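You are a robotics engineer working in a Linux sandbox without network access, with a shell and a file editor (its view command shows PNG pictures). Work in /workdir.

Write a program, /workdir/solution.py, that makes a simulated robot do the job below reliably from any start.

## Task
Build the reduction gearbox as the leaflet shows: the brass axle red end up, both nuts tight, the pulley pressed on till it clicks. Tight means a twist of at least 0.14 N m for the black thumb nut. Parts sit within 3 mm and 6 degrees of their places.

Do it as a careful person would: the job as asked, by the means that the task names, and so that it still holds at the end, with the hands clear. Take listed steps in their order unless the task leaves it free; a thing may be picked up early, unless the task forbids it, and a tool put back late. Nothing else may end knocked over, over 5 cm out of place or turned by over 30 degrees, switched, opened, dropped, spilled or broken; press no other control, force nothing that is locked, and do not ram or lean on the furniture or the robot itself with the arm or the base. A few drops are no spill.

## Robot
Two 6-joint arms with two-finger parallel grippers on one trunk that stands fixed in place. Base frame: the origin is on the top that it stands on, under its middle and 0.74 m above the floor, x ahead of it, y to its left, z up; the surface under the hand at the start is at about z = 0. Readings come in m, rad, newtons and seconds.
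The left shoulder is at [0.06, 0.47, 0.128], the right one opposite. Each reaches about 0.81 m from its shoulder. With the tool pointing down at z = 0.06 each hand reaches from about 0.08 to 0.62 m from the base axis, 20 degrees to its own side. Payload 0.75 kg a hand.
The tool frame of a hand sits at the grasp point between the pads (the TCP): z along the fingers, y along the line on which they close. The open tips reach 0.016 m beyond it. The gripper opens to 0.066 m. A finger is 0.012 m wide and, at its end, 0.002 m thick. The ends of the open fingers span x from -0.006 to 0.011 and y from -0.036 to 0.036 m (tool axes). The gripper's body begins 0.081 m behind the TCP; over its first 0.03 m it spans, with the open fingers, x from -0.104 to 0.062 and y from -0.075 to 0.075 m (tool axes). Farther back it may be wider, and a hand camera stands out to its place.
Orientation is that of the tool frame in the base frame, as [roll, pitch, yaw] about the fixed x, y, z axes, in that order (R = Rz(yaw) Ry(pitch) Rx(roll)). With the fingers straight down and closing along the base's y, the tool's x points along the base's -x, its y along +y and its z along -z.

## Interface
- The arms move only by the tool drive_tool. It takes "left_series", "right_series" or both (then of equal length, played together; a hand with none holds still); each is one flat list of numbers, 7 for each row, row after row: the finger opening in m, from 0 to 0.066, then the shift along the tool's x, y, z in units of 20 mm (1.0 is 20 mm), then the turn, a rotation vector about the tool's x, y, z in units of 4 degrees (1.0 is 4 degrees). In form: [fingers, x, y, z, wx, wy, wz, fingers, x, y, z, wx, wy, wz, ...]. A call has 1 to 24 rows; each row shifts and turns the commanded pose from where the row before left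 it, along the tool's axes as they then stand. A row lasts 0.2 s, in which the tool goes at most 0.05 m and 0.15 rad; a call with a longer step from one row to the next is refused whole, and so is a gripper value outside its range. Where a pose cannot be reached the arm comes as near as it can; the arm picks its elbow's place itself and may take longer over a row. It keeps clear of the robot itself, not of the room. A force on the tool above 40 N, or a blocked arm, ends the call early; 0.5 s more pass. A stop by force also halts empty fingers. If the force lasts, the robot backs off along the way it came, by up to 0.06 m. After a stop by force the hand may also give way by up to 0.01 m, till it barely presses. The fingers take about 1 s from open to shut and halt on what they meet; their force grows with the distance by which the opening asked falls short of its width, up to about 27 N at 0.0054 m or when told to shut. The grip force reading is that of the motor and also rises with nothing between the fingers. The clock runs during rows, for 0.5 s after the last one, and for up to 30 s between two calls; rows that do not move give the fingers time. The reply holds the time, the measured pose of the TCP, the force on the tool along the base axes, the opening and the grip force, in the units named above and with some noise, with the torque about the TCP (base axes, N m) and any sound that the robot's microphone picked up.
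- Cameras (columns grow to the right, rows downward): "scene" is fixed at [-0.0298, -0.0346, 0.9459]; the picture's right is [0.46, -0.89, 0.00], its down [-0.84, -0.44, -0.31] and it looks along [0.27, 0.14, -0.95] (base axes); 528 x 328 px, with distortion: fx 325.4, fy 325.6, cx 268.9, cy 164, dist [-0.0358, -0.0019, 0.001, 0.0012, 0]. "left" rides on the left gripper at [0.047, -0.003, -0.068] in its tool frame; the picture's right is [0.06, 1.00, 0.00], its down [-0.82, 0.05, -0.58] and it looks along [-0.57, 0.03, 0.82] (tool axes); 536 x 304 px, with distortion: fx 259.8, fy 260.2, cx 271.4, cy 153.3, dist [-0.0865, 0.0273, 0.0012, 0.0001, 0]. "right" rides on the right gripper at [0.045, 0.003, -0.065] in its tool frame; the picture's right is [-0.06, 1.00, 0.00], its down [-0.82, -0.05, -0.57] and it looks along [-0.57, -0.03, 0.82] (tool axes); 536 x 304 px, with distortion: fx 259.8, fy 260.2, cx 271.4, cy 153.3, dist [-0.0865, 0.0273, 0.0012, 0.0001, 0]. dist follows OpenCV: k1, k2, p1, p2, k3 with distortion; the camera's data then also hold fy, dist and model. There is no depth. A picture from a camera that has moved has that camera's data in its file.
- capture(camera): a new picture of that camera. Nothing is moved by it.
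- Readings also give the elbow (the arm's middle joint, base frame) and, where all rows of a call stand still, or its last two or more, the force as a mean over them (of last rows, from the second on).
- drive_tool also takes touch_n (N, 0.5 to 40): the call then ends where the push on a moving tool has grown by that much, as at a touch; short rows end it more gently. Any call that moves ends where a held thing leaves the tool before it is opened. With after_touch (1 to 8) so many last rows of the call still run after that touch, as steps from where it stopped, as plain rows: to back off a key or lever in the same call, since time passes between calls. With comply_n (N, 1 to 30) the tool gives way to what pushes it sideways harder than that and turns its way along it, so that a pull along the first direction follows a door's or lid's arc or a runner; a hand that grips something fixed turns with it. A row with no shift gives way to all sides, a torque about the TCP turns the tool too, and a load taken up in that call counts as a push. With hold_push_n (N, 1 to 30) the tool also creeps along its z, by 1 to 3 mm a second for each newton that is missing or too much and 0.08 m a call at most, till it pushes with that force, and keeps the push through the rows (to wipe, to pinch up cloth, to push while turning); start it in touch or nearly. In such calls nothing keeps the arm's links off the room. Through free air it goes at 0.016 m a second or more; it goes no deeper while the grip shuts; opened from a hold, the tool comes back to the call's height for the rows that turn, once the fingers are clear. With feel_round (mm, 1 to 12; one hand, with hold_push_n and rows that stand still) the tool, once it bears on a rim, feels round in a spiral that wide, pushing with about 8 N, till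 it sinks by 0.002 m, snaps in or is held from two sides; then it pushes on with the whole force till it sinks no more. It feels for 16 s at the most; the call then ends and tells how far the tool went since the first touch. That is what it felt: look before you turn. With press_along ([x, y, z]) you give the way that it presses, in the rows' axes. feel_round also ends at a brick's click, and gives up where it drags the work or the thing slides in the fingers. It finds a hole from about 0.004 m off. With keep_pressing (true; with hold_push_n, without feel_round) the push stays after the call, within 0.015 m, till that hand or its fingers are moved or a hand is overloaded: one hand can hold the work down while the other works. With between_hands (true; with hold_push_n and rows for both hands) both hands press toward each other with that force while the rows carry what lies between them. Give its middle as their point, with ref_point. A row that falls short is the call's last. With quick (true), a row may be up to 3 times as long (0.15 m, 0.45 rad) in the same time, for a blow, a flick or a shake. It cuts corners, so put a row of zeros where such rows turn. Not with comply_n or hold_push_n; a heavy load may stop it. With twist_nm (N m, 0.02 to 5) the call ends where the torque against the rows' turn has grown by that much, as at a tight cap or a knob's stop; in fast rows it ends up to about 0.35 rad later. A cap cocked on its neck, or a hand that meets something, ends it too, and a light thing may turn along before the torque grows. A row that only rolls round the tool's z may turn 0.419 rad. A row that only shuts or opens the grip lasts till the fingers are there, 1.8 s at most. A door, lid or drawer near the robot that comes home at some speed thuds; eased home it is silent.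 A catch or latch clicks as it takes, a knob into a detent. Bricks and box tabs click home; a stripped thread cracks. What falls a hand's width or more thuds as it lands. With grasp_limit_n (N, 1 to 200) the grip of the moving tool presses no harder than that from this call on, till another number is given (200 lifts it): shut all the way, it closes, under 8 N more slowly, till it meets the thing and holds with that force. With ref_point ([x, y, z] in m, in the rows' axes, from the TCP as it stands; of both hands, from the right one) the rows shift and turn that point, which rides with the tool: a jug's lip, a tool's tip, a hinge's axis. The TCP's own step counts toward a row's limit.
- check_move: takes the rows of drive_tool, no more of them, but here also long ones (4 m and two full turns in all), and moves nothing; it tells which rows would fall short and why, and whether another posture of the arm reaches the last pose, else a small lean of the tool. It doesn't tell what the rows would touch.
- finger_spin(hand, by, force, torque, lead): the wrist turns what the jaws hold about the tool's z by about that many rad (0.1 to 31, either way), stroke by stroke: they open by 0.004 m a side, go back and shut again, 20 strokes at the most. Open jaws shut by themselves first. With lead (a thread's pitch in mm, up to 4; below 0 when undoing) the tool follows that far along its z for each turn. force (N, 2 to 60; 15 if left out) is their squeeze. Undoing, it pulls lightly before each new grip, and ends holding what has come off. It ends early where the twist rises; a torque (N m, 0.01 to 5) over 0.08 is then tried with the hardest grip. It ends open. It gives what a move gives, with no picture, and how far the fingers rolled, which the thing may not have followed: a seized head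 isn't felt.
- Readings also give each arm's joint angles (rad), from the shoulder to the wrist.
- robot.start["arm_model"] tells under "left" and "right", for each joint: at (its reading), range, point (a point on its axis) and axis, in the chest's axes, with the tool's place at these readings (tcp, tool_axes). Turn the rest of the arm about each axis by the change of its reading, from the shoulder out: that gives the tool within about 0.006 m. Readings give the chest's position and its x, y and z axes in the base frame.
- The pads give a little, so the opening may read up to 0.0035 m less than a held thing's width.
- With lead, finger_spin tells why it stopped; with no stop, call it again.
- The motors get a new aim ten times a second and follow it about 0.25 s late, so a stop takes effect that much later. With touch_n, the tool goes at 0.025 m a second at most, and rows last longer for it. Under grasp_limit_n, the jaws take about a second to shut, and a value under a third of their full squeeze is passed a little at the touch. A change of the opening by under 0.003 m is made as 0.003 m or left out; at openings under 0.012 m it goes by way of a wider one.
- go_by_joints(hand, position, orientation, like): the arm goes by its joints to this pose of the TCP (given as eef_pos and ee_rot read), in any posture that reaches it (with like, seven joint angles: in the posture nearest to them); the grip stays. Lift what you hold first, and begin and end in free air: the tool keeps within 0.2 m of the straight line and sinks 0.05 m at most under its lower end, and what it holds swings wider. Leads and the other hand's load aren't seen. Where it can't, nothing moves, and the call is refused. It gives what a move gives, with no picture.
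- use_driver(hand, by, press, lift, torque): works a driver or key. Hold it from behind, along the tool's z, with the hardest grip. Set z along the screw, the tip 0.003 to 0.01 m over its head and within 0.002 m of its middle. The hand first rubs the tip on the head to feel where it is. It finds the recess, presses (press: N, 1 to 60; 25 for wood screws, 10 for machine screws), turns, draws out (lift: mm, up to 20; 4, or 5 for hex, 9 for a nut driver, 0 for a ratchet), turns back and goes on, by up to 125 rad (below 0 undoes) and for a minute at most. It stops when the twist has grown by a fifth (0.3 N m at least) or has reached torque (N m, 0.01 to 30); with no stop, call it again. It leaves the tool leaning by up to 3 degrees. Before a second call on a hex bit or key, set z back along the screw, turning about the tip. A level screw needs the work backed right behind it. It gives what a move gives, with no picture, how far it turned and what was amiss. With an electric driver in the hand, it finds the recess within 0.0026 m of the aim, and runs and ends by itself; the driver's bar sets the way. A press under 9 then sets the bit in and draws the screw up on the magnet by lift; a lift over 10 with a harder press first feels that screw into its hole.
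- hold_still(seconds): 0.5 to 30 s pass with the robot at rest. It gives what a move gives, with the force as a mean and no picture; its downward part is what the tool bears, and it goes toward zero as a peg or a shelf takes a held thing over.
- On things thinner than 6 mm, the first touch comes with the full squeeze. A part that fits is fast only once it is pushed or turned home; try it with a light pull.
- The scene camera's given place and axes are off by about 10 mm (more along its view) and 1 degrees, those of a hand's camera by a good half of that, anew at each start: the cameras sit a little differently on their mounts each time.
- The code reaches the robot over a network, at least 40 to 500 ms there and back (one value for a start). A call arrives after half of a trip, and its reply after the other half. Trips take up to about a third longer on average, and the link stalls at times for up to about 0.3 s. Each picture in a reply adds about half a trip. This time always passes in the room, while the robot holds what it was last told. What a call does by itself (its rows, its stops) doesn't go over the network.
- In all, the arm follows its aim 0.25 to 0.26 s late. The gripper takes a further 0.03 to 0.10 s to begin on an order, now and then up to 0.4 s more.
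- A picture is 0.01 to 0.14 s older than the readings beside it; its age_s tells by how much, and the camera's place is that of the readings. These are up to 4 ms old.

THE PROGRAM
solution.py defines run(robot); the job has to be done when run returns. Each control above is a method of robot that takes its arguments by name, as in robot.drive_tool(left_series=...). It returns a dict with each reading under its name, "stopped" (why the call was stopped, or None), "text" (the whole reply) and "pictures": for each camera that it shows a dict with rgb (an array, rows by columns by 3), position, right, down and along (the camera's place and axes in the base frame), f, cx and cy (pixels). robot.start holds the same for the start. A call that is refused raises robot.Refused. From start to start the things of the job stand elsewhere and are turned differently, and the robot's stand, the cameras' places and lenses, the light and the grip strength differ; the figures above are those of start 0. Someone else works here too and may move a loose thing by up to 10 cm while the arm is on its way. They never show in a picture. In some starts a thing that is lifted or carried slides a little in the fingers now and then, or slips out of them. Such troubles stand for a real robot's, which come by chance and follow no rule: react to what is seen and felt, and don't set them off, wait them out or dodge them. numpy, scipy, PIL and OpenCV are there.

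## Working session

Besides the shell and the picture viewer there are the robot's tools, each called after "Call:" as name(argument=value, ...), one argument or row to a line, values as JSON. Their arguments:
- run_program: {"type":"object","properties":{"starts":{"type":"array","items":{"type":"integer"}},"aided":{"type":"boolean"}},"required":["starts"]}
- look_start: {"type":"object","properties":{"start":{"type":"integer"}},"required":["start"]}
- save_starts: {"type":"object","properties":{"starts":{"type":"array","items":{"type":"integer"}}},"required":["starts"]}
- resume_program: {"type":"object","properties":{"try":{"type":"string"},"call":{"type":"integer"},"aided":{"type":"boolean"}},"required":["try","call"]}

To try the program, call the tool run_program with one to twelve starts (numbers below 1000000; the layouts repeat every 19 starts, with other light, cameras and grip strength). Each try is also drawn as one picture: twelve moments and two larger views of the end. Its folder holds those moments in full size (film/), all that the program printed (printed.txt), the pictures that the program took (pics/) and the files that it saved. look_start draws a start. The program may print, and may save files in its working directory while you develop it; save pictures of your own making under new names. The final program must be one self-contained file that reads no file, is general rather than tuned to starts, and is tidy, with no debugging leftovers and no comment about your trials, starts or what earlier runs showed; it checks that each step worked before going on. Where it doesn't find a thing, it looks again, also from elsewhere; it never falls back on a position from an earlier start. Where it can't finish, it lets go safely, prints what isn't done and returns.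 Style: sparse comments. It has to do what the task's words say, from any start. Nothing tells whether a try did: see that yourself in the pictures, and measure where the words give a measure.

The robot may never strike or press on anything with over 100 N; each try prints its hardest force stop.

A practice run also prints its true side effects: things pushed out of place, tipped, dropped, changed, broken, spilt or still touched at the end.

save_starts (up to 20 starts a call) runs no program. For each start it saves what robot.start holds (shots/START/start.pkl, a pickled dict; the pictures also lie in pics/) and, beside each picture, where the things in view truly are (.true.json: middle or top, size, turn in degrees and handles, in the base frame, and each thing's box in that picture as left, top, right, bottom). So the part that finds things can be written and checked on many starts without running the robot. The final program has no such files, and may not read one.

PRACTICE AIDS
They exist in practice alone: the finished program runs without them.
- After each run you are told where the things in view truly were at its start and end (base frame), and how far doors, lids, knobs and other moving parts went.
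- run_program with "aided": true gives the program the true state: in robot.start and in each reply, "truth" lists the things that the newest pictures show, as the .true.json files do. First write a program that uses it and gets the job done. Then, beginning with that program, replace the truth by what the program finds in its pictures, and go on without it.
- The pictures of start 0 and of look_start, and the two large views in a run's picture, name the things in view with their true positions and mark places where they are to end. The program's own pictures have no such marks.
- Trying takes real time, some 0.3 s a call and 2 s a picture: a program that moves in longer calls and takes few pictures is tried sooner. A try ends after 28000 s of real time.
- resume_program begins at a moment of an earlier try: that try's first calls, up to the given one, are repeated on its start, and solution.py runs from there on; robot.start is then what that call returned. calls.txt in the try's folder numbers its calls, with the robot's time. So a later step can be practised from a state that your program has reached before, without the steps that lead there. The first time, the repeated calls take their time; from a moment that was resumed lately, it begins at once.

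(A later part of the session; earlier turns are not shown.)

```bash
cd /workdir && cat src/c_vision.py
```

```text
# ---------------------------------------------------------------- pictures

SIGHT = 460.
# Lowest and highest hue, and least strength.
TINTS = {'red': (-15, 16, 0.3), 'orange': (13, 40, 0.3), 'yellow': (34, 60, 0.4), 'green': (110, 152, 0.24),
         'brass': (30, 80, 0.1)}
# Corners of a finger in the tool's frame; y counts outward from its pad.
FINGER = np.array([[8.4, 0.25, 19.1], [-1.5, 0, 17.7], [15.6, 19.8, -20], [-15.3, 3.9, -20],
                   [22.5, 36, -50], [-26, 7, -50], [27, 5.5, -47], [-20, 45, -68], [15, 50, -68]])
FINGER_FACES = ConvexHull(FINGER).equations


def finger_corners(gap, side):
    return (FINGER + [0, gap / 2, 0]) * [1, side, 1]


class Fingers:
    """The fingers' sharp edges, which show where the camera sits on the hand."""
    radius = 1000.

    def __init__(self, gap):
        edges = []
        for side in (-1, 1):
            near, far, outer, inner = finger_corners(gap, side)[:4]
            for a, b, start, end in ((near, outer, .04, .75), (far, inner, .04, .9), (near, far, .15, .85)):
                edges.append(segment(a + (b - a) * start, a + (b - a) * end, 1.2))
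        self.fixed = np.vstack(edges)

    def edges(self, eye):
        return self.fixed


class Fit(NamedTuple):
    """A shape found in a picture. The last three tell what the picture alone says, in the camera's frame."""
    pose: np.ndarray
    spread: np.ndarray
    support: float
    seen: float
    relative: np.ndarray
    information: np.ndarray
    pull: np.ndarray


def spread_of(*sigmas):
    """Covariance of a twist, from three spreads in mm and three in degrees."""
    return np.diag(np.r_[sigmas[:3], np.radians(sigmas[3:])] ** 2)


@lru_cache(None)
def paint_kernels(size, yaw, step):
    """Averaging kernels over a patch of paint and over a band round it."""
    n = int((norm(size) + 10) / step)
    points = grid(*[np.arange(-n, n + 1) * step] * 2) @ rot(0, 0, yaw)[:2, :2]
    out = (abs(points) - size).max(1) if np.ndim(size) else norm(points, axis=1) - size
    return [(mask / mask.sum()).astype(np.float32).reshape(2 * n + 1, -1) for mask in (out < 0, abs(out - 5) < 3)]


class View:
    """A picture of a hand's camera."""

    def __init__(self, picture, arm):
        self.arm, self.gap = arm, arm.gap
        self.q = arm.solve(camera_pose(picture) @ inv(arm.told_mount))
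        self.focal = np.array([picture['f'], picture['fy']])
        self.centre = np.array([picture['cx'], picture['cy']])
        self.lens = picture['dist']
        self.rgb = picture['rgb']
        self.size = np.array(self.rgb.shape[1::-1])
        self.prepare()

    def prepare(self):
        """Takes up the arm's present calibration."""
        self.tool = self.arm.pose(self.q)
        self.camera = self.tool @ self.arm.mount
        self.eye = self.camera[:3, 3]
        self.free = np.ones(self.rgb.shape[:2], np.uint8)
        for side in (-1, 1):
            corners = apply(inv(self.arm.mount), finger_corners(self.gap, side))
            outline = np.vstack([segment(a, b, 2)[:, :3] for a, b in itertools.combinations(corners, 2)] + [corners])
            hull = cv2.convexHull(self.project(outline[outline[:, 2] > 3]).round().astype(np.int32))
            cv2.fillConvexPoly(self.free, hull, 0)
        self.free = cv2.erode(self.free, np.ones((5, 5), np.uint8), borderValue=0)

    @property
    @lru_cache(2)
    def image(self):
        return cv2.GaussianBlur(self.rgb.astype(np.float32) / 255, (0, 0), 0.6)

    @property
    @lru_cache(2)
    def slopes(self):
        root = np.sqrt(self.image + 0.05)
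        u, v = (cv2.Sobel(root, cv2.CV_32F, *order, scale=0.25) for order in ((1, 0), (0, 1)))
        return np.dstack([(u * u).sum(2), (u * v).sum(2), (v * v).sum(2)])

    def colour(self, name):
        """A map that is about 1 higher on that colour than around it."""
        image = self.image
        hue, strength, value = cv2.split(cv2.cvtColor(image, cv2.COLOR_RGB2HSV))
        if name in TINTS:
            (low, high, least), hue = TINTS[name], (hue + 60) % 360 - 60
            tint = (np.minimum(hue - low, high - hue) / 4).clip(0, 1) * ((strength - least) / 0.12).clip(0, 1)
            return np.maximum(tint, (value - 0.93) / 0.06) if name == 'brass' else tint
        if name == 'blue':
            blue = np.log((image[..., 2] + 0.05) / (image[..., 1] + 0.05))
            return ((blue - np.percentile(blue[self.free > 0], 30) - 0.04) / 0.06).clip(0, 1) * (value > 0.2)
        if name == 'odd':
            odd = abs(np.log((image + 0.05) / (cv2.medianBlur(self.rgb, 25) / np.float32(255) + 0.05))).max(2)
            odd = cv2.morphologyEx(odd, cv2.MORPH_CLOSE, cv2.getStructuringElement(cv2.MORPH_ELLIPSE, (7, 7)))
            return (odd / 0.2).clip(0, 1)
        if name == 'pale':
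            return 3 * np.log(image.min(2).clip(0.35))
        return -np.log(value + 0.03) * (1.3 if name == 'black' else 2.5)

    def project(self, points):
        """Pixels of points in the camera's frame."""
        depth = np.maximum(points[..., 2], 1e-3)
        x, y = points[..., 0] / depth, points[..., 1] / depth
        k1, k2, p1, p2, k3 = self.lens
        r2 = np.minimum(x * x + y * y, 2.5)
        gain = 1 + r2 * (k1 + r2 * (k2 + r2 * k3))
        pixels = np.stack([x * gain + 2 * p1 * x * y + p2 * (r2 + 2 * x * x),
                           y * gain + 2 * p2 * x * y + p1 * (r2 + 2 * y * y)], -1)
        return (pixels * self.focal + self.centre).clip(-3000, 3000)

    @staticmethod
    def sample(image, pixels):
        return cv2.remap(image, pixels.astype(np.float32), None, cv2.INTER_LINEAR)

    def shows(self, points, others=()):
        """Which of these points of the room are in plain view."""
        pixels = self.project(apply(inv(self.camera), points))
        shown = ((pixels > 2) & (pixels < self.size - 3)).all(1)
        for side in (-1, 1):
            eye, ends = (apply(inv(self.tool), p) * [1, side, 1] - [0, self.gap / 2, 0] for p in (self.eye, points))
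            slopes = (ends - eye) @ FINGER_FACES[:, :3].T + 1e-12
            meets = (0.7 - FINGER_FACES @ [*eye, 1]) / slopes
            shown &= np.where(slopes < 0, meets, 0).max(1) > np.where(slopes > 0, meets, 1).min(1)
        for thing in others:
            local = inv(thing.pose)
            shown &= ~thing.shape.hides(apply(local, points), apply(local, self.eye), -0.4)
        return shown

    def outline(self, shape, pose, others):
        """A shape's edges in plain view, and their share of those that face the camera."""
        edges = shape.edges(apply(inv(pose), self.eye))
        if others is None:
            return edges, 1.
        shown = self.shows(apply(pose, edges[:, :3]), others)
        return edges[shown], shown.mean()

    def facing(self, pose):
        """The cosine of the angle between a pose's z and the way to the camera."""
        return (self.eye - pose[:3, 3]) @ pose[:3, 2] / norm(self.eye - pose[:3, 3])

    def place_edges(self, edges, relative):
        pixels = self.project(apply(relative, edges[:, :3]))
        along = self.project(apply(relative, edges[:, :3] + 0.1 * edges[:, 3:])) - pixels
        along /= norm(along, axis=1, keepdims=True) + 1e-9
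        return pixels, along, along[:, ::-1] * [-1, 1]

    def search(self, shape, pose, reach, step, others=(), turns=(0,), plenty=0.06, axes=None):
        """The pose within reach, along its own or other axes, where the shape's edges match the picture's best."""
        offsets = step * grid(*(range(-n, n + 1) for n in np.round(np.divide(reach, step)).astype(int)))
        blur = 0.35 * step * self.focal[0] / max(norm(pose[:3, 3] - self.eye), 60)
        image = cv2.GaussianBlur(self.slopes, (0, 0), blur) * hypot(1, blur)
        shifts = offsets @ (pose if axes is None else axes)[:3, :3].T
        best = -1, pose
        for turned in (pose @ flat(0, 0, turn) for turn in turns):
            edges = self.outline(shape, turned, others)[0]
            if len(edges) < 6:
                continue
            relative = inv(self.camera) @ turned
            u, v = self.place_edges(edges, relative)[2].T
            points = apply(relative, edges[:, :3]) + (shifts @ self.camera[:3, :3])[:, None]
            slopes = self.sample(image, self.project(points))
            across = (slopes * np.c_[u * u, 2 * u * v, v * v]).sum(2).clip(0)
            along = (slopes[..., 0] + slopes[..., 2] - across).clip(0)
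            contrast = (np.sqrt(across) - np.sqrt(along)).clip(0)
            scores = (contrast / (contrast + plenty)).mean(1)
            if scores.max() > best[0]:
                best = scores.max(), shift(*shifts[scores.argmax()]) @ turned
        return best[1]

    def nearest_edges(self, edges, relative, reach):
        """For each edge point: the picture's edge near it, the normal, its weight and its bright side."""
        pixels, along, normals = self.place_edges(edges, relative)
        steps = np.arange(-reach - 1, reach + 1.1, 0.5)
        line = pixels[:, None] + steps[:, None] * normals[:, None]
        profile = sum(self.sample(self.image, line + k * along[:, None]) for k in (-0.8, 0, 0.8)) / 3
        change, steps = profile[:, 2:] - profile[:, :-2], steps[1:-1]
        slope = norm(change, axis=2)
        peaks = (slope[:, 1:-1] >= slope[:, 2:]) & (slope[:, 1:-1] > slope[:, :-2])
        merit = peaks * np.sqrt(slope[:, 1:-1]) * np.exp(-0.5 * (steps[1:-1] / reach) ** 2)
        i, j = np.arange(len(edges)), merit.argmax(1) + 1
        a, b, c = slope[i, j - 1], slope[i, j], slope[i, j + 1]
        offset = (steps[j] + 0.25 * (a - c) / np.minimum(a - 2 * b + c, -1e-9)).clip(-reach, reach)
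        weights = ((b / np.sqrt(profile[i, j].mean(1) + 0.05) - 0.016) / 0.06).clip(0, 1) * peaks.any(1)
        return pixels + offset[:, None] * normals, normals, weights, np.sign(change[i, j].sum(1))

    def fit(self, shape, pose, spread, others=(), start=None, reaches=(3, 2, 1.5)):
        """Moves a shape that is expected at pose till its edges lie on the picture's.

        Bright areas may bleed over their edges, and the shape may seem a little wider or slimmer.
        """
        prior = np.diag(np.r_[np.zeros(6), 0.2 ** -2, (0.1 / shape.radius) ** -2])
        prior[:6, :6] = np.linalg.inv(spread)
        expected, relative = (inv(self.camera) @ M for M in (pose, pose if start is None else start))
        slack = np.zeros(2)
        for reach in reaches:
            edges, seen = self.outline(shape, self.camera @ relative, others)
            if len(edges) < 6:
                return Fit(pose, spread, 0., 0., expected, np.zeros((6, 6)), np.zeros(6))
            found, normals, weights, bright = self.nearest_edges(edges, relative, reach)
            for _ in range(3):
                points = apply(relative, edges[:, :3])
                gain = normals * self.focal / points[:, 2:]
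                gain = np.c_[gain, -(gain * points[:, :2]).sum(1) / points[:, 2]] @ relative[:3, :3]
                J = np.c_[gain, np.cross(edges[:, :3], gain), bright, (gain * edges[:, :3])[:, :2].sum(1)]
                miss = ((self.project(points) - found) * normals).sum(1) + J[:, 6:] @ slack
                trust = weights / (1 + (miss / (0.3 * reach)) ** 2) / 0.4 ** 2 * min(1, 60 / len(edges))
                H, g = J.T @ (J * trust[:, None]), J.T @ (trust * miss)
                step = -np.linalg.solve(H + prior, g + prior @ np.r_[untwist(inv(expected) @ relative), slack])
                relative, slack = relative @ twist(step[:6]), slack + step[6:]
        support = np.mean(np.sqrt(weights) * np.exp(-0.5 * (miss / 0.7) ** 2))
        information = H[:6, :6] - H[:6, 6:] @ np.linalg.solve((H + prior)[6:, 6:], H[6:, :6])
        pull = -np.linalg.solve(information + 0.01 * prior[:6, :6], (g + H @ step)[:6])
        return Fit(self.camera @ relative, np.linalg.inv(information + prior[:6, :6]), support, seen,
                   relative, information, pull)

    def uncovered(self, things, floor):
        """Mask of the pixels that show neither the fingers nor what stands of these things above floor."""
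        mask = np.ones_like(self.free)
        for thing in things:
            for lump in thing.shape.lumps:
                lump = apply(thing.pose, lump)
                points = apply(inv(self.camera), lump)
                points = points[points[:, 2] > 10]
                if len(points) and lump[:, 2].max() > floor + 2:
                    cv2.fillConvexPoly(mask, cv2.convexHull(self.project(points).round().astype(np.int32)), 0)
        return self.free & cv2.erode(mask, np.ones((5, 5), np.uint8))

    def contrast(self, colour, size, ground, step, yaws, mask):
        """For each yaw, a map over ground of how much a patch of that size stands out in that colour."""
        points = apply(inv(self.camera), ground)
        pixels = self.project(points)
        free = self.sample(mask, pixels) * (points[..., 2] > 20) * ((points ** 2).sum(2) < SIGHT ** 2)
        layer = np.dstack([self.sample(self.colour(colour), pixels) * free, free]).astype(np.float32)
        for yaw in yaws:
            inside, around = (cv2.filter2D(layer, -1, kernel, borderType=cv2.BORDER_CONSTANT)
                              for kernel in paint_kernels(size, yaw, step))
            contrast = inside[..., 0] / (inside[..., 1] + 0.01) - around[..., 0] / (around[..., 1] + 0.01)
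            yield np.where((inside[..., 1] > 0.6) & (around[..., 1] > 0.4) & (contrast > 0.1), contrast.clip(0, 1), -9)

    def proposals(self, shape, floor, centre, reach, most, others):
        """Poses on a level floor, near centre, where the picture has the shape's colours."""
        step = 2.5 if shape.radius < 40 else 4.
        axis = np.arange(-reach - shape.radius - 8, reach + shape.radius + 8, step, np.float32)
        ground = grid(axis + centre[0], axis + centre[1], [floor]).reshape(len(axis), len(axis), 3)
        yaws = [0.] if shape.round else np.radians(np.arange(0, 360, 7.5))
        scores = np.zeros((len(yaws), len(axis), len(axis)), np.float32)
        mask = self.uncovered(others, floor)
        for colour, x, size, z in reversed(shape.paint):
            maps = list(self.contrast(colour, size, ground + z * UP, step, yaws[:24 if np.ndim(size) else 1], mask))
            if x:
                maps = [cv2.dilate(maps[0], np.ones((3, 3), np.uint8))]
            for score, yaw, contrast in zip(scores, yaws, itertools.cycle(maps)):
                score += np.roll(contrast, (-round(x * cos(yaw) / step), -round(x * sin(yaw) / step)), (0, 1))
            if scores.max() < 0:
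                return []
        best, found = scores.max(0) / len(shape.paint), []
        while len(found) < most and best.max() > 0.25:
            i, j = np.unravel_index(best.argmax(), best.shape)
            found.append((best[i, j], flat(*ground[i, j, :2], yaws[scores[:, i, j].argmax()], floor)))
            best[np.hypot.outer(axis - axis[i], axis - axis[j]) < shape.radius + 6] = 0
        return found

    def match(self, shape, pose, reach, spread, others=()):
        """Searches near pose, within reach along its axes, and then fits."""
        if isinstance(shape, Tipped) and shape.height < 7:
            return self.gleam(shape, pose, reach, spread, others)
        small = shape.radius < 40
        turns = [0] if shape.round else np.linspace(-1, 1, 9 if small else 3) * min(5, max(reach)) / shape.radius
        if shape.teeth and norm(pose[:3, 3] - self.eye) < TEETH_RANGE:
            turns = np.arange(5) / 5 * 2 * pi / shape.teeth[0]
        step = max(0.5, max(reach) / 7, np.prod(np.add(reach, 0.25)) ** (1 / 3) / 6)
        start = self.search(shape, pose, reach, step, others, turns)
        if small:
            pose = frame(start[:3, :3], pose[:3, 3])
        return self.fit(shape, pose, spread, others, start)

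    def gleam(self, shape, pose, reach, spread, others):
        """Finds a lying axle by its bright middle, as its dark flanks fade into its shadow."""
        bright = np.log(self.image.max(2) + 0.05)
        along = np.arange(-shape.radius - 4.5, shape.radius + 5, 1.5)
        beyond = abs(along) > shape.radius
        offsets = grid(np.arange(-reach[0], reach[0] + 0.1), np.arange(-reach[1], reach[1] + 0.1, 0.5), [0])
        best = 0., 0., pose
        for turned in (pose @ flat(0, 0, turn) for turn in np.radians(np.arange(-10, 10.1))):
            line = apply(turned, grid(along, [0], [3.2]))
            across = np.cross(turned[:3, 0], line - self.eye)
            across /= norm(across, axis=1, keepdims=True)
            shown = np.all([self.shows(line + side * across, others) for side in (-3, 0, 3)], 0)
            points = line + (offsets @ turned[:3, :3].T)[:, None]
            left, middle, right = (self.sample(bright, self.project(apply(inv(self.camera), points + side * across)))
                                   for side in (-2.8, 0, 2.8))
            rise = (middle - np.maximum(left, right)).clip(0) * shown
            rise = rise / (rise + 0.08)
            scores = (rise[:, ~beyond].sum(1) - rise[:, beyond].sum(1)) / (shown[~beyond].sum() + 2)
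            scores -= 0.002 * abs(offsets[:, 0])
            if scores.max() > best[0]:
                best = scores.max(), shown[~beyond].mean(), turned @ shift(*offsets[scores.argmax()])
        pose = self.search(shape, best[2], (reach[0], 0, 0), 0.5, others)
        return Fit(pose, spread, *best[:2], None, None, None)

    def shows_underside(self, kind, pose):
        """Whether the top of a part that is thought to be at pose looks like its underside."""
        if kind not in UNDERSIDES or self.facing(pose) < 0.5:
            return False
        colour, *radii = UNDERSIDES[kind]
        rings = [apply(inv(self.camera) @ pose, circle(0, r, SHAPES[kind].height)[None, :, :3]) for r in radii]
        inner, outer = (np.median(self.sample(self.colour(colour), self.project(ring))) for ring in rings)
        trace('  underside', inner - outer) if inner - outer > 0.15 else None  # dev
        return inner - outer > 0.4

    def hunt(self, shape, pose, reach, others=()):
        """A rough search for a long thing that has been pushed and turned."""
        return self.search(shape, pose, (reach, reach, 0), 3., others, np.radians(np.arange(-15, 16, 2.5)))

    def fit_mount(self):
        """Finds where the camera truly sits, from the fingers in the picture."""
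        fingers, start = Fingers(self.gap), self.tool
        for reach, step in (((20, 16, 24), 2), ((3, 3, 5), 0.5)):
            start = self.search(fingers, start, reach, step, None, plenty=0.5)
        fit = self.fit(fingers, self.tool, spread_of(8, 8, 10, 0.5, 0.5, 0.5), None, start)
        return inv(fit.relative), fit
```

```bash
cd /workdir && sed -n 1,420p src/g_job.py
```

```text
# ---------------------------------------------------------------- moving and looking

CRUISE = 112.
PARKED = 210, 0, 0, 220
YAWS = np.radians(np.arange(0, 360, 15))


class Scout:
    """Moves the hands about the table and finds the things on it."""

    def __init__(self, robot):
        self.robot = robot
        self.arms = [Arm(robot, side) for side in ('right', 'left')]
        self.room = Room(self.arms)
        self.views = []
        self.bed = self.load = self.hold = None

    def move(self, T, step=30.):
        self.follow(self.arm.line(T, step))

    def follow(self, path, learn=True):
        if not self.arm.track(path, learn):
            raise Trouble(f'the {self.arm.side} hand was stopped: {self.arm.reply["stopped"]}')

    def bulk(self, T):
        """Points on the hand and on its load."""
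        load = [apply(self.hold, self.load.shape.points)] if self.load else []
        return apply(T, np.vstack([*hand_points(round(self.arm.gap)), *load]))

    def raised(self, T, height=CRUISE):
        return shift(0, 0, max(0, height - self.bulk(T)[:, 2].min())) @ T

    def hazard(self, q):
        """By how much the arm and its load come nearer to anything than they should on their way."""
        T = self.arm.pose(q)
        points = self.bulk(T)
        margins = self.room.margins(self.arm, T, round(self.arm.gap), [self.load])
        return max(0, 12 - min(self.room.clearance(points, [self.load]), points[:, 2].min()), -margins.min(),
                   5 * (T[2, 3] < 125 and self.arm.cramped(T)))

    def unease(self, T):
        return self.hazard(self.arm.joints(T)) + max(6, self.room.strain(self.arm, T))

    def travel(self, T):
        """Goes over everything to T. A load stays close above the table as far as its way is open."""
        arm = self.arm
        if self.load and self.bulk(arm.pose())[:, 2].min() < 60:
            path = arm.line(frame(T[:3, :3], (*T[:2, 3], arm.pose()[2, 3])), 25)
            free = list(itertools.takewhile(lambda q: not self.hazard(q), path))
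            if len(free) > 2 or len(free) == len(path):
                self.follow(free)
            if len(free) == len(path):
                return self.move(T, 20)
        start, end = self.raised(arm.pose()), self.raised(T)
        if start[2, 3] > arm.pose()[2, 3] + 5:
            self.move(start, 20)
        best = np.inf, None
        for bow in range(0, 200, 30):
            path = arm.line(end, 35, bow=bow)
            best = min(best, (sum(self.hazard(q) ** 2 for q in path[:-1]) + bow / 3, path), key=lambda route: route[0])
            if best[0] <= bow / 3 + 10:
                break
        trace('  route', bow, best[0], 'start', self.hazard(arm.q), 'max', max(map(self.hazard, best[1])), 'end', self.hazard(best[1][-1])) if bow or self.hazard(best[1][-1]) else None  # dev
        if max(map(self.hazard, best[1])) > self.hazard(arm.q) + 15:
            raise NoWay(f'the {arm.side} hand has no free way')
        self.follow(best[1])
        if end[2, 3] > T[2, 3]:
            self.move(T, 20)

    def settle(self, T, tolerance):
        """Brings the fingertips close to their place at T."""
        arm, tips = self.arm, np.array([0, 0, TIP])
        self.move(T, 10)
        for attempt in range(4):
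            miss = apply(arm.pose(), tips) - apply(T, tips)
            if norm(miss * [1, 1, 0.5]) < tolerance or norm(arm.force) > 12 or attempt == 3:
                break
            self.follow([arm.finely(T, tips, 1.5)], learn=norm(miss) < 6 and apply(T, tips)[2] > 2)
        trace('settled', attempt, miss, self.arm.force)  # dev
        if norm(miss) > tolerance + 6 or norm(arm.force) > 12:
            raise Trouble(f'the {arm.side} hand does not get to its place')

    def park(self):
        self.travel(self.arm.polar(*PARKED))

    def use(self, arm):
        if arm is not self.arm:
            self.park()
            self.arm = arm

    def look(self):
        view = self.arm.look()
        if self.load:
            self.load.pose = view.tool @ self.hold
        return view

    def lookout(self, arm, point, distance, yaws, lean, aheads):
        """The best (cost, pose) for a look at a point that lies so far beyond the hand and to its camera's side."""
        poses = []
        for yaw, tried, ahead in itertools.product(yaws, (-25, -15, -5, 5, 15), aheads):
            R = tool_down(yaw, radians(tried))
            poses.append((abs(tried - lean) / 10 + abs(ahead - aheads[0]) / 50 + abs(wrap(yaw - yaws[0], pi)),
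                          frame(R, point - R @ [ahead, 0, distance])))
        return self.room.best_pose(arm, poses, round(arm.gap), [self.load])

    def look_at(self, point, distance, yaws, lean=0., aheads=(-20,), arms=(), limit=30.):
        """A picture of a point by the handiest of these arms, or None where it is out of reach."""
        options = [(*self.lookout(arm, point, distance, yaws, lean, aheads), arm) for arm in arms or [self.arm]]
        cost, T, arm = min(options, key=lambda option: option[0] + 2 * (option[2] is not self.arm))
        if cost > limit:
            return None
        with suppress(NoWay):
            self.use(arm)
            self.travel(self.raised(T) if self.load else T)
            return self.look()

    @staticmethod
    def doubt(view, pose, times):
        return ON_TABLE + own_axes(view.arm.wobble(view.q), pose) * times ** 2

    # ------------------------------------------------------------ the survey

    def sweep(self, arms, height):
        for arm in arms:
            for spot in SURVEY:
                self.use(arm)
                try:
                    self.travel(arm.polar(*spot, height))
                except Trouble:
                    continue
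                yield self.look()

    def survey(self):
        """Calibrates both arms and their cameras, and maps the table."""
        for self.arm in self.arms[::-1]:
            self.arm.sync()
            self.arm.mount = View(self.robot.start['pictures'][self.arm.side], self.arm).fit_mount()[0]
            self.move(self.arm.polar(*PARKED), 40)
        for height in (200, 245):
            self.views += self.sweep(self.arms, height)
            sightings = self.make_map()
            if all(len(self.room.all(kind)) == count for kind, count in LOOSE.items()):
                break
        if not self.room.all('rack'):
            raise Impasse('the bed, the bridge plate or the rack was not found')
        bridge, rack = self.room.all('bridge plate') + self.room.all('rack')
        axles = {x: Thing(kind, rack.pose @ shift(x, 0, 4)) for x, kind in SLOTS.items()}
        self.room.things += axles.values()
        for arm in self.arms[::-1]:
            self.use(arm)
            to_bed, to_bridge = (norm(thing.pose[:3, 3] - arm.shoulder) for thing in (self.bed, bridge))
            sightings += self.circle_round((self.bed if to_bed < to_bridge + 60 else bridge).pose[:3, 3])
        self.calibrate(sightings)
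        self.room.furnish(bridge)
        for x, axle in axles.items():
            axle.pose = axle.home = rack.pose @ shift(x, 0, 4)
        for kind, count in LOOSE.items():
            for _ in range(count - len(self.room.all(kind))):
                self.room.things.append(Thing(kind, self.bed.pose))
                self.room.things[-1].lost = True
        for arm in self.arms: trace('calib', arm.side, np.degrees(arm.errors), untwist(arm.offset) * [1, 1, 1, 57, 57, 57])  # dev
        for thing in self.room.things: trace('  found', thing.kind, thing.pose[:2, 3], sum(s[1] is thing for s in sightings))  # dev

    def calibrate(self, sightings):
        calibrate(sightings)
        for view in self.views:
            view.prepare()

    def make_map(self):
        for arm in self.arms:
            own = [view.fit_mount() for view in self.views[::2] if view.arm is arm]
            twists = [untwist(mount @ inv(arm.mount)) for mount, fit in own if fit.support > 0.85]
            arm.mount = twist(np.median(twists or [np.zeros(6)], 0)) @ arm.mount
        for view in self.views:
            view.prepare()
        beds, bridges = gather(self.views, 'bed', 0, 8, 0.6), gather(self.views, 'bridge plate', REST_HEIGHT, 8, 0.6)
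        if not beds or not bridges:
            return []
        self.bed = beds[0][0]
        self.room.things, sightings = [self.bed, bridges[0][0]], beds[0][1] + bridges[0][1]
        self.calibrate(sightings)
        self.room.furnish(bridges[0][0])
        for kind, count in LOOSE.items():
            groups = gather(self.views, kind, 0, 1.5, 0.5, self.room.things)
            for thing, seen in [group for group in groups if self.room.ours(group[0].pose)][:count]:
                self.room.things.append(thing)
                sightings += seen
        self.calibrate(sightings)
        return sightings

    def circle_round(self, point):
        """Looks at a place with the wrist turned several ways."""
        outward, sightings = atan2(*(point - self.arm.shoulder)[1::-1]), []
        for turn, lean in ((-130, -10), (-70, 5), (0, 15), (70, -15), (130, 0)):
            try:
                view = self.look_at(point, 140, [outward + radians(turn)], lean, (20, -15, 55), limit=8)
            except Trouble:
                continue
            for thing in self.room.things if view else []:
                others = self.room.near(thing)
                if 'axle' not in thing.kind and norm(thing.pose[:3, 3] - view.eye) < 350 \
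                        and view.outline(thing.shape, thing.pose, others)[1] > (0.9 if thing.shape.round else 0.4):
                    fit = view.match(thing.shape, thing.pose, (7, 7, 0), self.doubt(view, thing.pose, 5), others)
                    if fit.support > 0.6:
                        sightings.append((view, thing, fit))
        return sightings

    # ------------------------------------------------------------ things that are gone from their places

    def find(self, thing):
        """Looks for a thing where it was last seen, then all over the table, and then again less strictly."""
        arms = [self.arm] if self.load else sorted(self.arms, key=lambda arm: arm is not self.arm)
        hints = [(thing.kind, thing.home)] if 'axle' in thing.kind else []
        for height, least in ((190, 1.25 * (thing.shape.radius < 40)), (150, 0)):
            tried = []
            nearby = (self.look_at(thing.pose[:3, 3] + [x, y, 0], height, YAWS[::2] + pi / 2 * bool(y), arms=arms)
                      for x, y in ((0, 0), (-70, 0), (70, 0), (0, -70), (0, 70)))
            for view in filter(None, itertools.chain(nearby, self.sweep(arms, height + 10))):
                for _, form, pose in self.candidates(view, thing, hints)[:2]:
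                    if all(apart(pose, other) > 12 for other in tried) and (self.room.ours(pose) or not least):
                        tried.append(pose)
                        if self.examine(thing, form, pose, arms, least):
                            return
        raise Impasse(f'the {thing.kind} was not found')

    def candidates(self, view, thing, hints):
        """Where and how a thing may be, by a picture and by (form, pose) hints: (merit, form, pose), the best first."""
        known, found = self.room.known(thing), []
        if thing is self.bed:
            hints = [*hints, ('bed', view.hunt(thing.shape, level(thing.pose, 0), 100, known))]
        for form, pose in hints:
            if view.outline(thing.shaped(form), pose, known)[1] > 0.5:
                fit = view.match(thing.shaped(form), pose, (4, 4, 0), self.doubt(view, pose, 1.5), known)
                found.append((0.9 * fit.support, form, level(fit.pose, pose[2, 3])))
        floors = {'bed': [0], 'bridge plate': [0, REST_HEIGHT]}.get(thing.kind, [0, BED_HEIGHT])
        for form, floor in itertools.product([way + thing.kind for way in ('', 'lying ', 'upturned ')], floors):
            if form not in SHAPES or not SHAPES[form].paint:
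                continue
            for merit, fit in sight(view, thing.shaped(form), floor, 1.5, known, 5):
                pose, merit = level(fit.pose, floor), merit * min(1, 1.1 - abs(fit.pose[2, 3] - floor) / 20)
                borne = self.bed.covers(level(pose, 10)) if floor == BED_HEIGHT else self.room.open_table(pose)
                if merit > 0.42 and borne and not any(other.covers(pose) for other in known) \
                        and (form == thing.kind or self.earlier(SHAPES[form], pose) < 0.7 * fit.support):
                    found.append((merit, form, pose))
        found = sorted((item for item in found if item[0] > 0.42), key=lambda item: -item[0])
        trace('search', thing.kind, [(round(m, 2), f, p[:3, 3].round(), round(heading(p), 2)) for m, f, p in found], 'true', true_of(thing.kind, thing.pose), view=view, fits=[(SHAPES[f], p, known) for m, f, p in found])  # dev
        return found

    def earlier(self, shape, pose):
        """How well a shape fits that place in the survey's pictures, from before anything was dropped."""
        views = sorted((view for view in self.views if view.outline(shape, pose, ())[1] > 0.8),
                       key=lambda view: norm(view.eye - pose[:3, 3]))
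        return np.median([view.match(shape, pose, (3, 3, 0), self.doubt(view, pose, 1.5)).support
                          for view in views[:3]] or [0])

    def examine(self, thing, form, place, arms, least):
        """Looks closely at a place from several sides; the thing is there if two good looks agree."""
        seen, pairs = [], []
        for turn in (pi / 2, pi / 4, 0):
            yaws = YAWS[::2] + heading(place) + turn
            view = self.look_at(place[:3, 3], 110 + thing.shape.radius / 2, yaws, arms=arms)
            new = self.candidates(view, thing, [(form, place)]) if view else []
            pairs += [(a[0] + b[0], *max(a, b, key=lambda item: item[0])[1:]) for a in new for b in seen
                      if a[1] == b[1] and norm(a[2][:3, 3] - b[2][:3, 3]) < 6 and a[0] + b[0] > least]
            seen += new
            if any(merit > 1.4 for merit, _, _ in pairs) or not seen and turn < pi / 2:
                break
        if pairs:
            thing.become(*max(pairs, key=lambda pair: pair[0])[1:])
        return bool(pairs)


# ---------------------------------------------------------------- taking and laying down

class Grip(NamedTuple):
    """How a part is held: its width there, the heights of the fingertips and of the grip's top, and where along it."""
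    width: float
    tips: float
    top: float
    along: float = 0.


class Step(NamedTuple):
    """A part's place along the bed, and its foot's height when seated, when let go and when it first meets the bed."""
    kind: str
    x: float
    seat: float
    low: float
    mouth: float


GRIPS = {
    'motor': Grip(24, 8, 27), 'steel axle': Grip(6, 26, 48), 'brass axle': Grip(6, 28, 50),
    'long collar': Grip(13, 3, 18), 'short collar': Grip(13, 1.2, 9),
    'white gear': Grip(18, 7.2, 16), 'yellow gear': Grip(18, 7.2, 16), 'green gear': Grip(16, 7.2, 14),
    'bridge plate': Grip(24, -2, 6), 'thumb nut': Grip(22, 2.5, 12), 'pulley': Grip(34, 2, 14),
    'lying motor': Grip(24, 3, 21, 1),
    'lying steel axle': Grip(6, -0.7, 6, 8), 'lying brass axle': Grip(6, -0.7, 6, 4),
    'lying long collar': Grip(13, 0.5, 12, 2), 'lying short collar': Grip(13, 0.5, 12),
    'lying thumb nut': Grip(22, 3, 19), 'lying pulley': Grip(34, 8, 26),
    'upturned white gear': Grip(43.2, 5, 20), 'upturned yellow gear': Grip(48, 5, 20),
    'upturned green gear': Grip(52.8, 3, 18),
    'upturned thumb nut': Grip(22, 0.5, 9), 'upturned pulley': Grip(34, 1, 14),
}
STEPS = [
    Step('motor', POCKET, 6, 15.5, 22),
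    Step('steel axle', FIRST, 22, 22, 34),
    Step('steel axle', MIDDLE, 22, 22, 34),
    Step('brass axle', OUTPUT, 22, 22, 34),
    Step('long collar', OUTPUT, 34, 34, 88),
    Step('short collar', MIDDLE, 34, 34, 76),
    Step('white gear', FIRST, 34, 34, 76),
    Step('yellow gear', MIDDLE, 43, 43, 76),
    Step('green gear', OUTPUT, 52, 52, 88),
    Step('bridge plate', 0, 67, 67, 88),
    Step('thumb nut', POSTS[0], 73, 78, 81),
    Step('thumb nut', POSTS[1], 73, 78, 81),
    Step('pulley', OUTPUT, 77, 77, 88),
]
TWO_WAY = 'steel axle', 'long collar', 'short collar'
AWKWARD = 8.
STEEP = radians(25)


def attitude(T):
    """The yaw and lean of a tool that points about downward."""
    return atan2(T[1, 1], T[0, 1]) - pi / 2, atan2(-T[2, 0], -T[2, 2])


def slant(hold):
    """The angle between a held part's axis and the fingers."""
    return atan2(-hold[0, 2], -hold[2, 2])


def tilted(hold, angle, pivot):
    return shift(*pivot) @ frame(rot(0, angle, 0)) @ inv(shift(*pivot)) @ hold


def opening(part):
    return min(OPEN, GRIPS[part.form].width + (8 if part.rod else 12))


def grasp_pose(form, pose, yaw, lean):
    """The tool's pose that holds a part which is at pose."""
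    grip, R = GRIPS[form], tool_down(yaw, lean)
    tips = grip.tips if form.startswith('lying') else max(grip.tips, 1.2 - pose[2, 3])
    pad = R @ [0 if form == 'thumb nut' else 2, 0, TIP - (grip.top - tips) / 2]
    lowest = min((R @ [x, 0, TIP])[2] for x in (-3, 9))
    return frame(R, (*(apply(pose, [grip.along, 0, 0]) - pad)[:2], pose[2, 3] + tips - lowest))


def round_rod(along, roll):
    """The move of a grasp along a lying axle and round it."""
    return shift(along, 0, 3 + abs(roll)) @ frame(rot(roll, 0, 0)) @ shift(0, 0, -3)


class Handler(Scout):
    """Takes parts up, watches them in the fingers and lays them down."""

    def __init__(self, robot):
        super().__init__(robot)
        self.taken = self.hold_spread = self.hold_support = None
        self.patience = AWKWARD

    def grasps(self, arm, part, pose, lean, rights):
        """The best (cost, pose) of the tool round a part. Fingers that are to right a lying part point to its foot."""
        yaws = YAWS if part.shape.round else heading(pose) + np.array([0, pi])
        if rights:
            yaws = [heading(pose) + pi * (lean > 0)]
        poses = [(0., grasp_pose(part.form, pose, yaw, lean)) for yaw in yaws]
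        if part.rod:
            poses = [(abs(along) / 7 + abs(roll) / 8, pose @ round_rod(along, radians(roll)) @ inv(pose) @ T)
                     for _, T in poses for along in (0, 7, 13, -8, -16, -22, -28)
                     for roll in ([0] if rights else [0, 22, -22])]
        rises = 3.5 * (pose[2, 3] == BED_HEIGHT), 15, CRUISE - pose[2, 3]
        return self.room.best_pose(arm, poses, opening(part), [part], rises)

    def puts(self, part, hold, arm, goal, rise, spins=YAWS):
        """The best (cost, pose) of the tool that sets a part at goal, when it is held like that."""
        poses = [(0., goal @ flat(0, 0, spin) @ inv(hold)) for spin in (spins if SHAPES[part.kind].round else [0])]
        return self.room.best_pose(arm, poses, opening(part), [part], (0, 15, rise))

    def delivers(self, part, hold, arm, step):
        return self.puts(part, hold, arm, self.bed.pose @ shift(step.x, 0, step.low), step.mouth - step.low + 45)

    def plan(self, part, pose, step=None):
        """The best (cost, arm, tool's pose, part's pose) to take a part, so that it can go to the place of a step.

        A lying axle is taken slantwise and goes straight to its bush; other lying parts are stood up first.
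        """
        leans = {lean: (lean / 14) ** 2 + 0.3 * (lean < 0) for lean in (0, 8, -8, 16, -16, 24, -24, 32, -32)}
        if part.lying:
            leans = {35: 0, -35: 1.5, 40: 1.5, -30: 3} if step else {0: 5, 15: 6, -15: 6, 32: 7, -32: 7}
        elif part.upturned:
            leans, step = {-40: 0, -35: 1.5, 40: 3, 35: 4}, None
        elif step and step.kind == 'thumb nut':
            leans = {0: 0}
        elif 'axle' in part.kind:
            leans = {8: 0, 16: 0.7, 0: 1, 24: 2, 32: 4, -12: 12}
        poses = [pose, pose @ flat(0, 0, pi)] if part.lying and part.kind in TWO_WAY else [pose]
        best = np.inf, None, None, None
        for (lean, cost), arm, pose in itertools.product(leans.items(), self.arms, poses):
            cost += 0.1 * (arm is not self.arm)
            if cost < best[0]:
                taking, T = self.grasps(arm, part, pose, radians(lean), part.lying and step)
                cost += taking
                if cost < best[0] and step and (part.rod or not part.lying):
                    cost += self.delivers(part, inv(T) @ pose @ part.shape.rest, arm, step)[0]
                if cost < best[0]:
                    best = cost, arm, T, pose
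        return best

    def propped(self, part):
        """Whether a lying axle is so near something that it may rest on it."""
        line = grid(np.linspace(-1, 1, 15) * part.shape.radius, [0], [3.5])
        return part.rod and self.room.clearance(apply(part.pose, line), [part]) < 5
```

```bash
cd /workdir && cat dev/t_find.py dev/x_drop.py dev/dg.sh
```

```text
import sys,re,time
exec(open('/workdir/dev/env.py').read())
MANUAL={('048_start0',310):('steel axle',(266,-117,0),0),('048_start3',290):('steel axle',(199,319,0),0),('048_start5',150):('steel axle',(212,324,0),0),
 ('048_start6',465):('brass axle',(130,181,22),0),('048_start10',296):('steel axle',(205,221,0),0),('048_start1',156):('lying steel axle',(366,244,0),None)}
def cases(pattern):
    for d in sorted(glob.glob('/workdir/runs/'+pattern)):
        run=os.path.basename(d); T=open(d+'/trace.txt').read().split('\n'); cur=None
        for l in T+['[0] GAVE UP']:
            if not l.startswith('['): continue
            n=int(l[1:l.index(']')])
            if 'DROP' in l or 'slipped' in l: cur=[run,n,[],None]
            elif cur and '] search' in l:
                cur[2].append(n); m=re.search(r"'([a-z ]+)', array\(\[([^]]*)\]\), ([-0-9.]+)",l)
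                if m: cur[3]=(m[1],tuple(float(x) for x in m[2].split(',')),float(m[3]))
            elif cur and ('=== plan' in l or 'GAVE UP' in l or 'out of reach' in l):
                cur[3]=MANUAL.get((run,cur[1]),cur[3] if 'GAVE UP' not in l else None)
                if cur[2] and cur[3]: yield cur
                cur=None
def one(case):
    cv2.setNumThreads(1)
    run,n,ids,(form,p,h)=case
    job,V=after(run,ids[0]-1,MOST); 
    thing=[t for t in job.room.things if t.lost and t.kind in form][0]; thing.shape=SHAPES[thing.form]
    out=[];hit=vis=fp=0
    for i,v in V.items():
        if i not in ids: continue
        c=job.candidates(v,thing,[]); P=flat(*p[:2],h or 0,p[2])
        seen=v.outline(SHAPES[form],P,job.room.known(thing))[1]>0.7 and norm(v.eye-P[:3,3])<350
        good=[k for k,(m,f,q) in enumerate(c) if f==form and norm(q[:3,3]-p)<12]
        bad=[(m,f,q) for m,f,q in c[:2] if apart(q,P)>25 and job.room.ours(q)]
        vis+=seen; hit+=bool(good) and good[0]<2 and seen; fp+=len(bad)
        out.append((f'{c[good[0]][0]*100:.0f}' if good else '-' if seen else '.')+''.join(f'!{f[0]}{m*100:.0f}' for m,f,q in bad))
    return f'{run[9:]}:{n} {form[0]}{p[2]:.0f} '+' '.join(out),hit,vis,fp,len(out)
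MOST=14
if __name__=='__main__':
    if len(sys.argv)>2: exec(sys.argv[2])
    from multiprocessing import Pool
    R=Pool(os.cpu_count()).map(one,list(cases(sys.argv[1])),1)
    for r in R:
        if r[1]<r[2] or r[3]: print(r[0])
    print('hit/vis/fp/views',np.sum([r[1:] for r in R],0),'cases without hit',sum(r[1]==0 for r in R),'of',len(R))

class Dropped(Exception): pass
_deliver=Job.deliver
_LEFT=[0]; _RNG=[None]
def _dropper(job,step,wary):
    part,arm,rng=job.load,job.arm,_RNG[0]
    if _LEFT[0] and part.form==part.kind and ('axle' in part.kind or abs(slant(job.hold))<radians(42)):
        _LEFT[0]-=1
        _,T,_=job.way_down(step)
        for _ in range(60 if T is not None else 0):
            if rng.random()<P_RACK: where='rack'; p=apply(job.room.all('rack')[0].pose,[rng.uniform(-50,50),rng.uniform(-30,30),rng.uniform(36,90)])
            else: where='bed'; p=apply(job.bed.pose,[rng.uniform(-80,80),rng.uniform(-50,50),rng.uniform(95,115)])
            A=shift(*(p-(T@job.hold)[:3,3]))@T; a=rng.uniform(0,7); B=shift(60*cos(a),60*sin(a),0)@A
            if all(job.room.strain(arm,M)<6 and not job.hazard(arm.joints(M)) for M in (A,B)):
                job.travel(A); arm.grip=GRIPS[part.form].width+8
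                job.move(B,25)
                trace('DROP',part.kind,where,p,sounds(arm))
                raise Dropped
    return _deliver(job,step,wary)
Job.deliver=_dropper
def main(job):
    _RNG[0]=np.random.default_rng(int(job.bed.pose[0,3]*1000))
    for n in DROPS:
        step=STEPS[job.done]; _LEFT[0]=n
        while True:
            try: job.do(step); break
            except Dropped: job.recover(step)
        job.done+=1; trace('STEP DONE',step.kind)
    job.withdraw(); trace('ALL DONE')
DROPS=[0,1,3,2]; P_RACK=0.5
#!/bin/bash
# digest: dg.sh RUN [width]
for d in /workdir/runs/$1*; do echo "== $(basename $d)"; grep -E "DROP|TROUBLE|GAVE UP|STEP DONE|ALL DONE|=== plan|=== nudge" $d/trace.txt | sed -E 's/Step\([^)]*\) //; s/ \[[^]]*\] (True|False)$/ \1/; s/\[.(stopped|heard).*//' | cut -c1-${2:-110} | awk '{k=$0; sub(/^\[[0-9]+\] /,"",k); if(k==p){n++} else {if(n)print "   x"n+1; n=0; print}; p=k} END{if(n)print "   x"n+1}' | grep -vE "=== plan (motor|steel axle|brass axle) "; done
```

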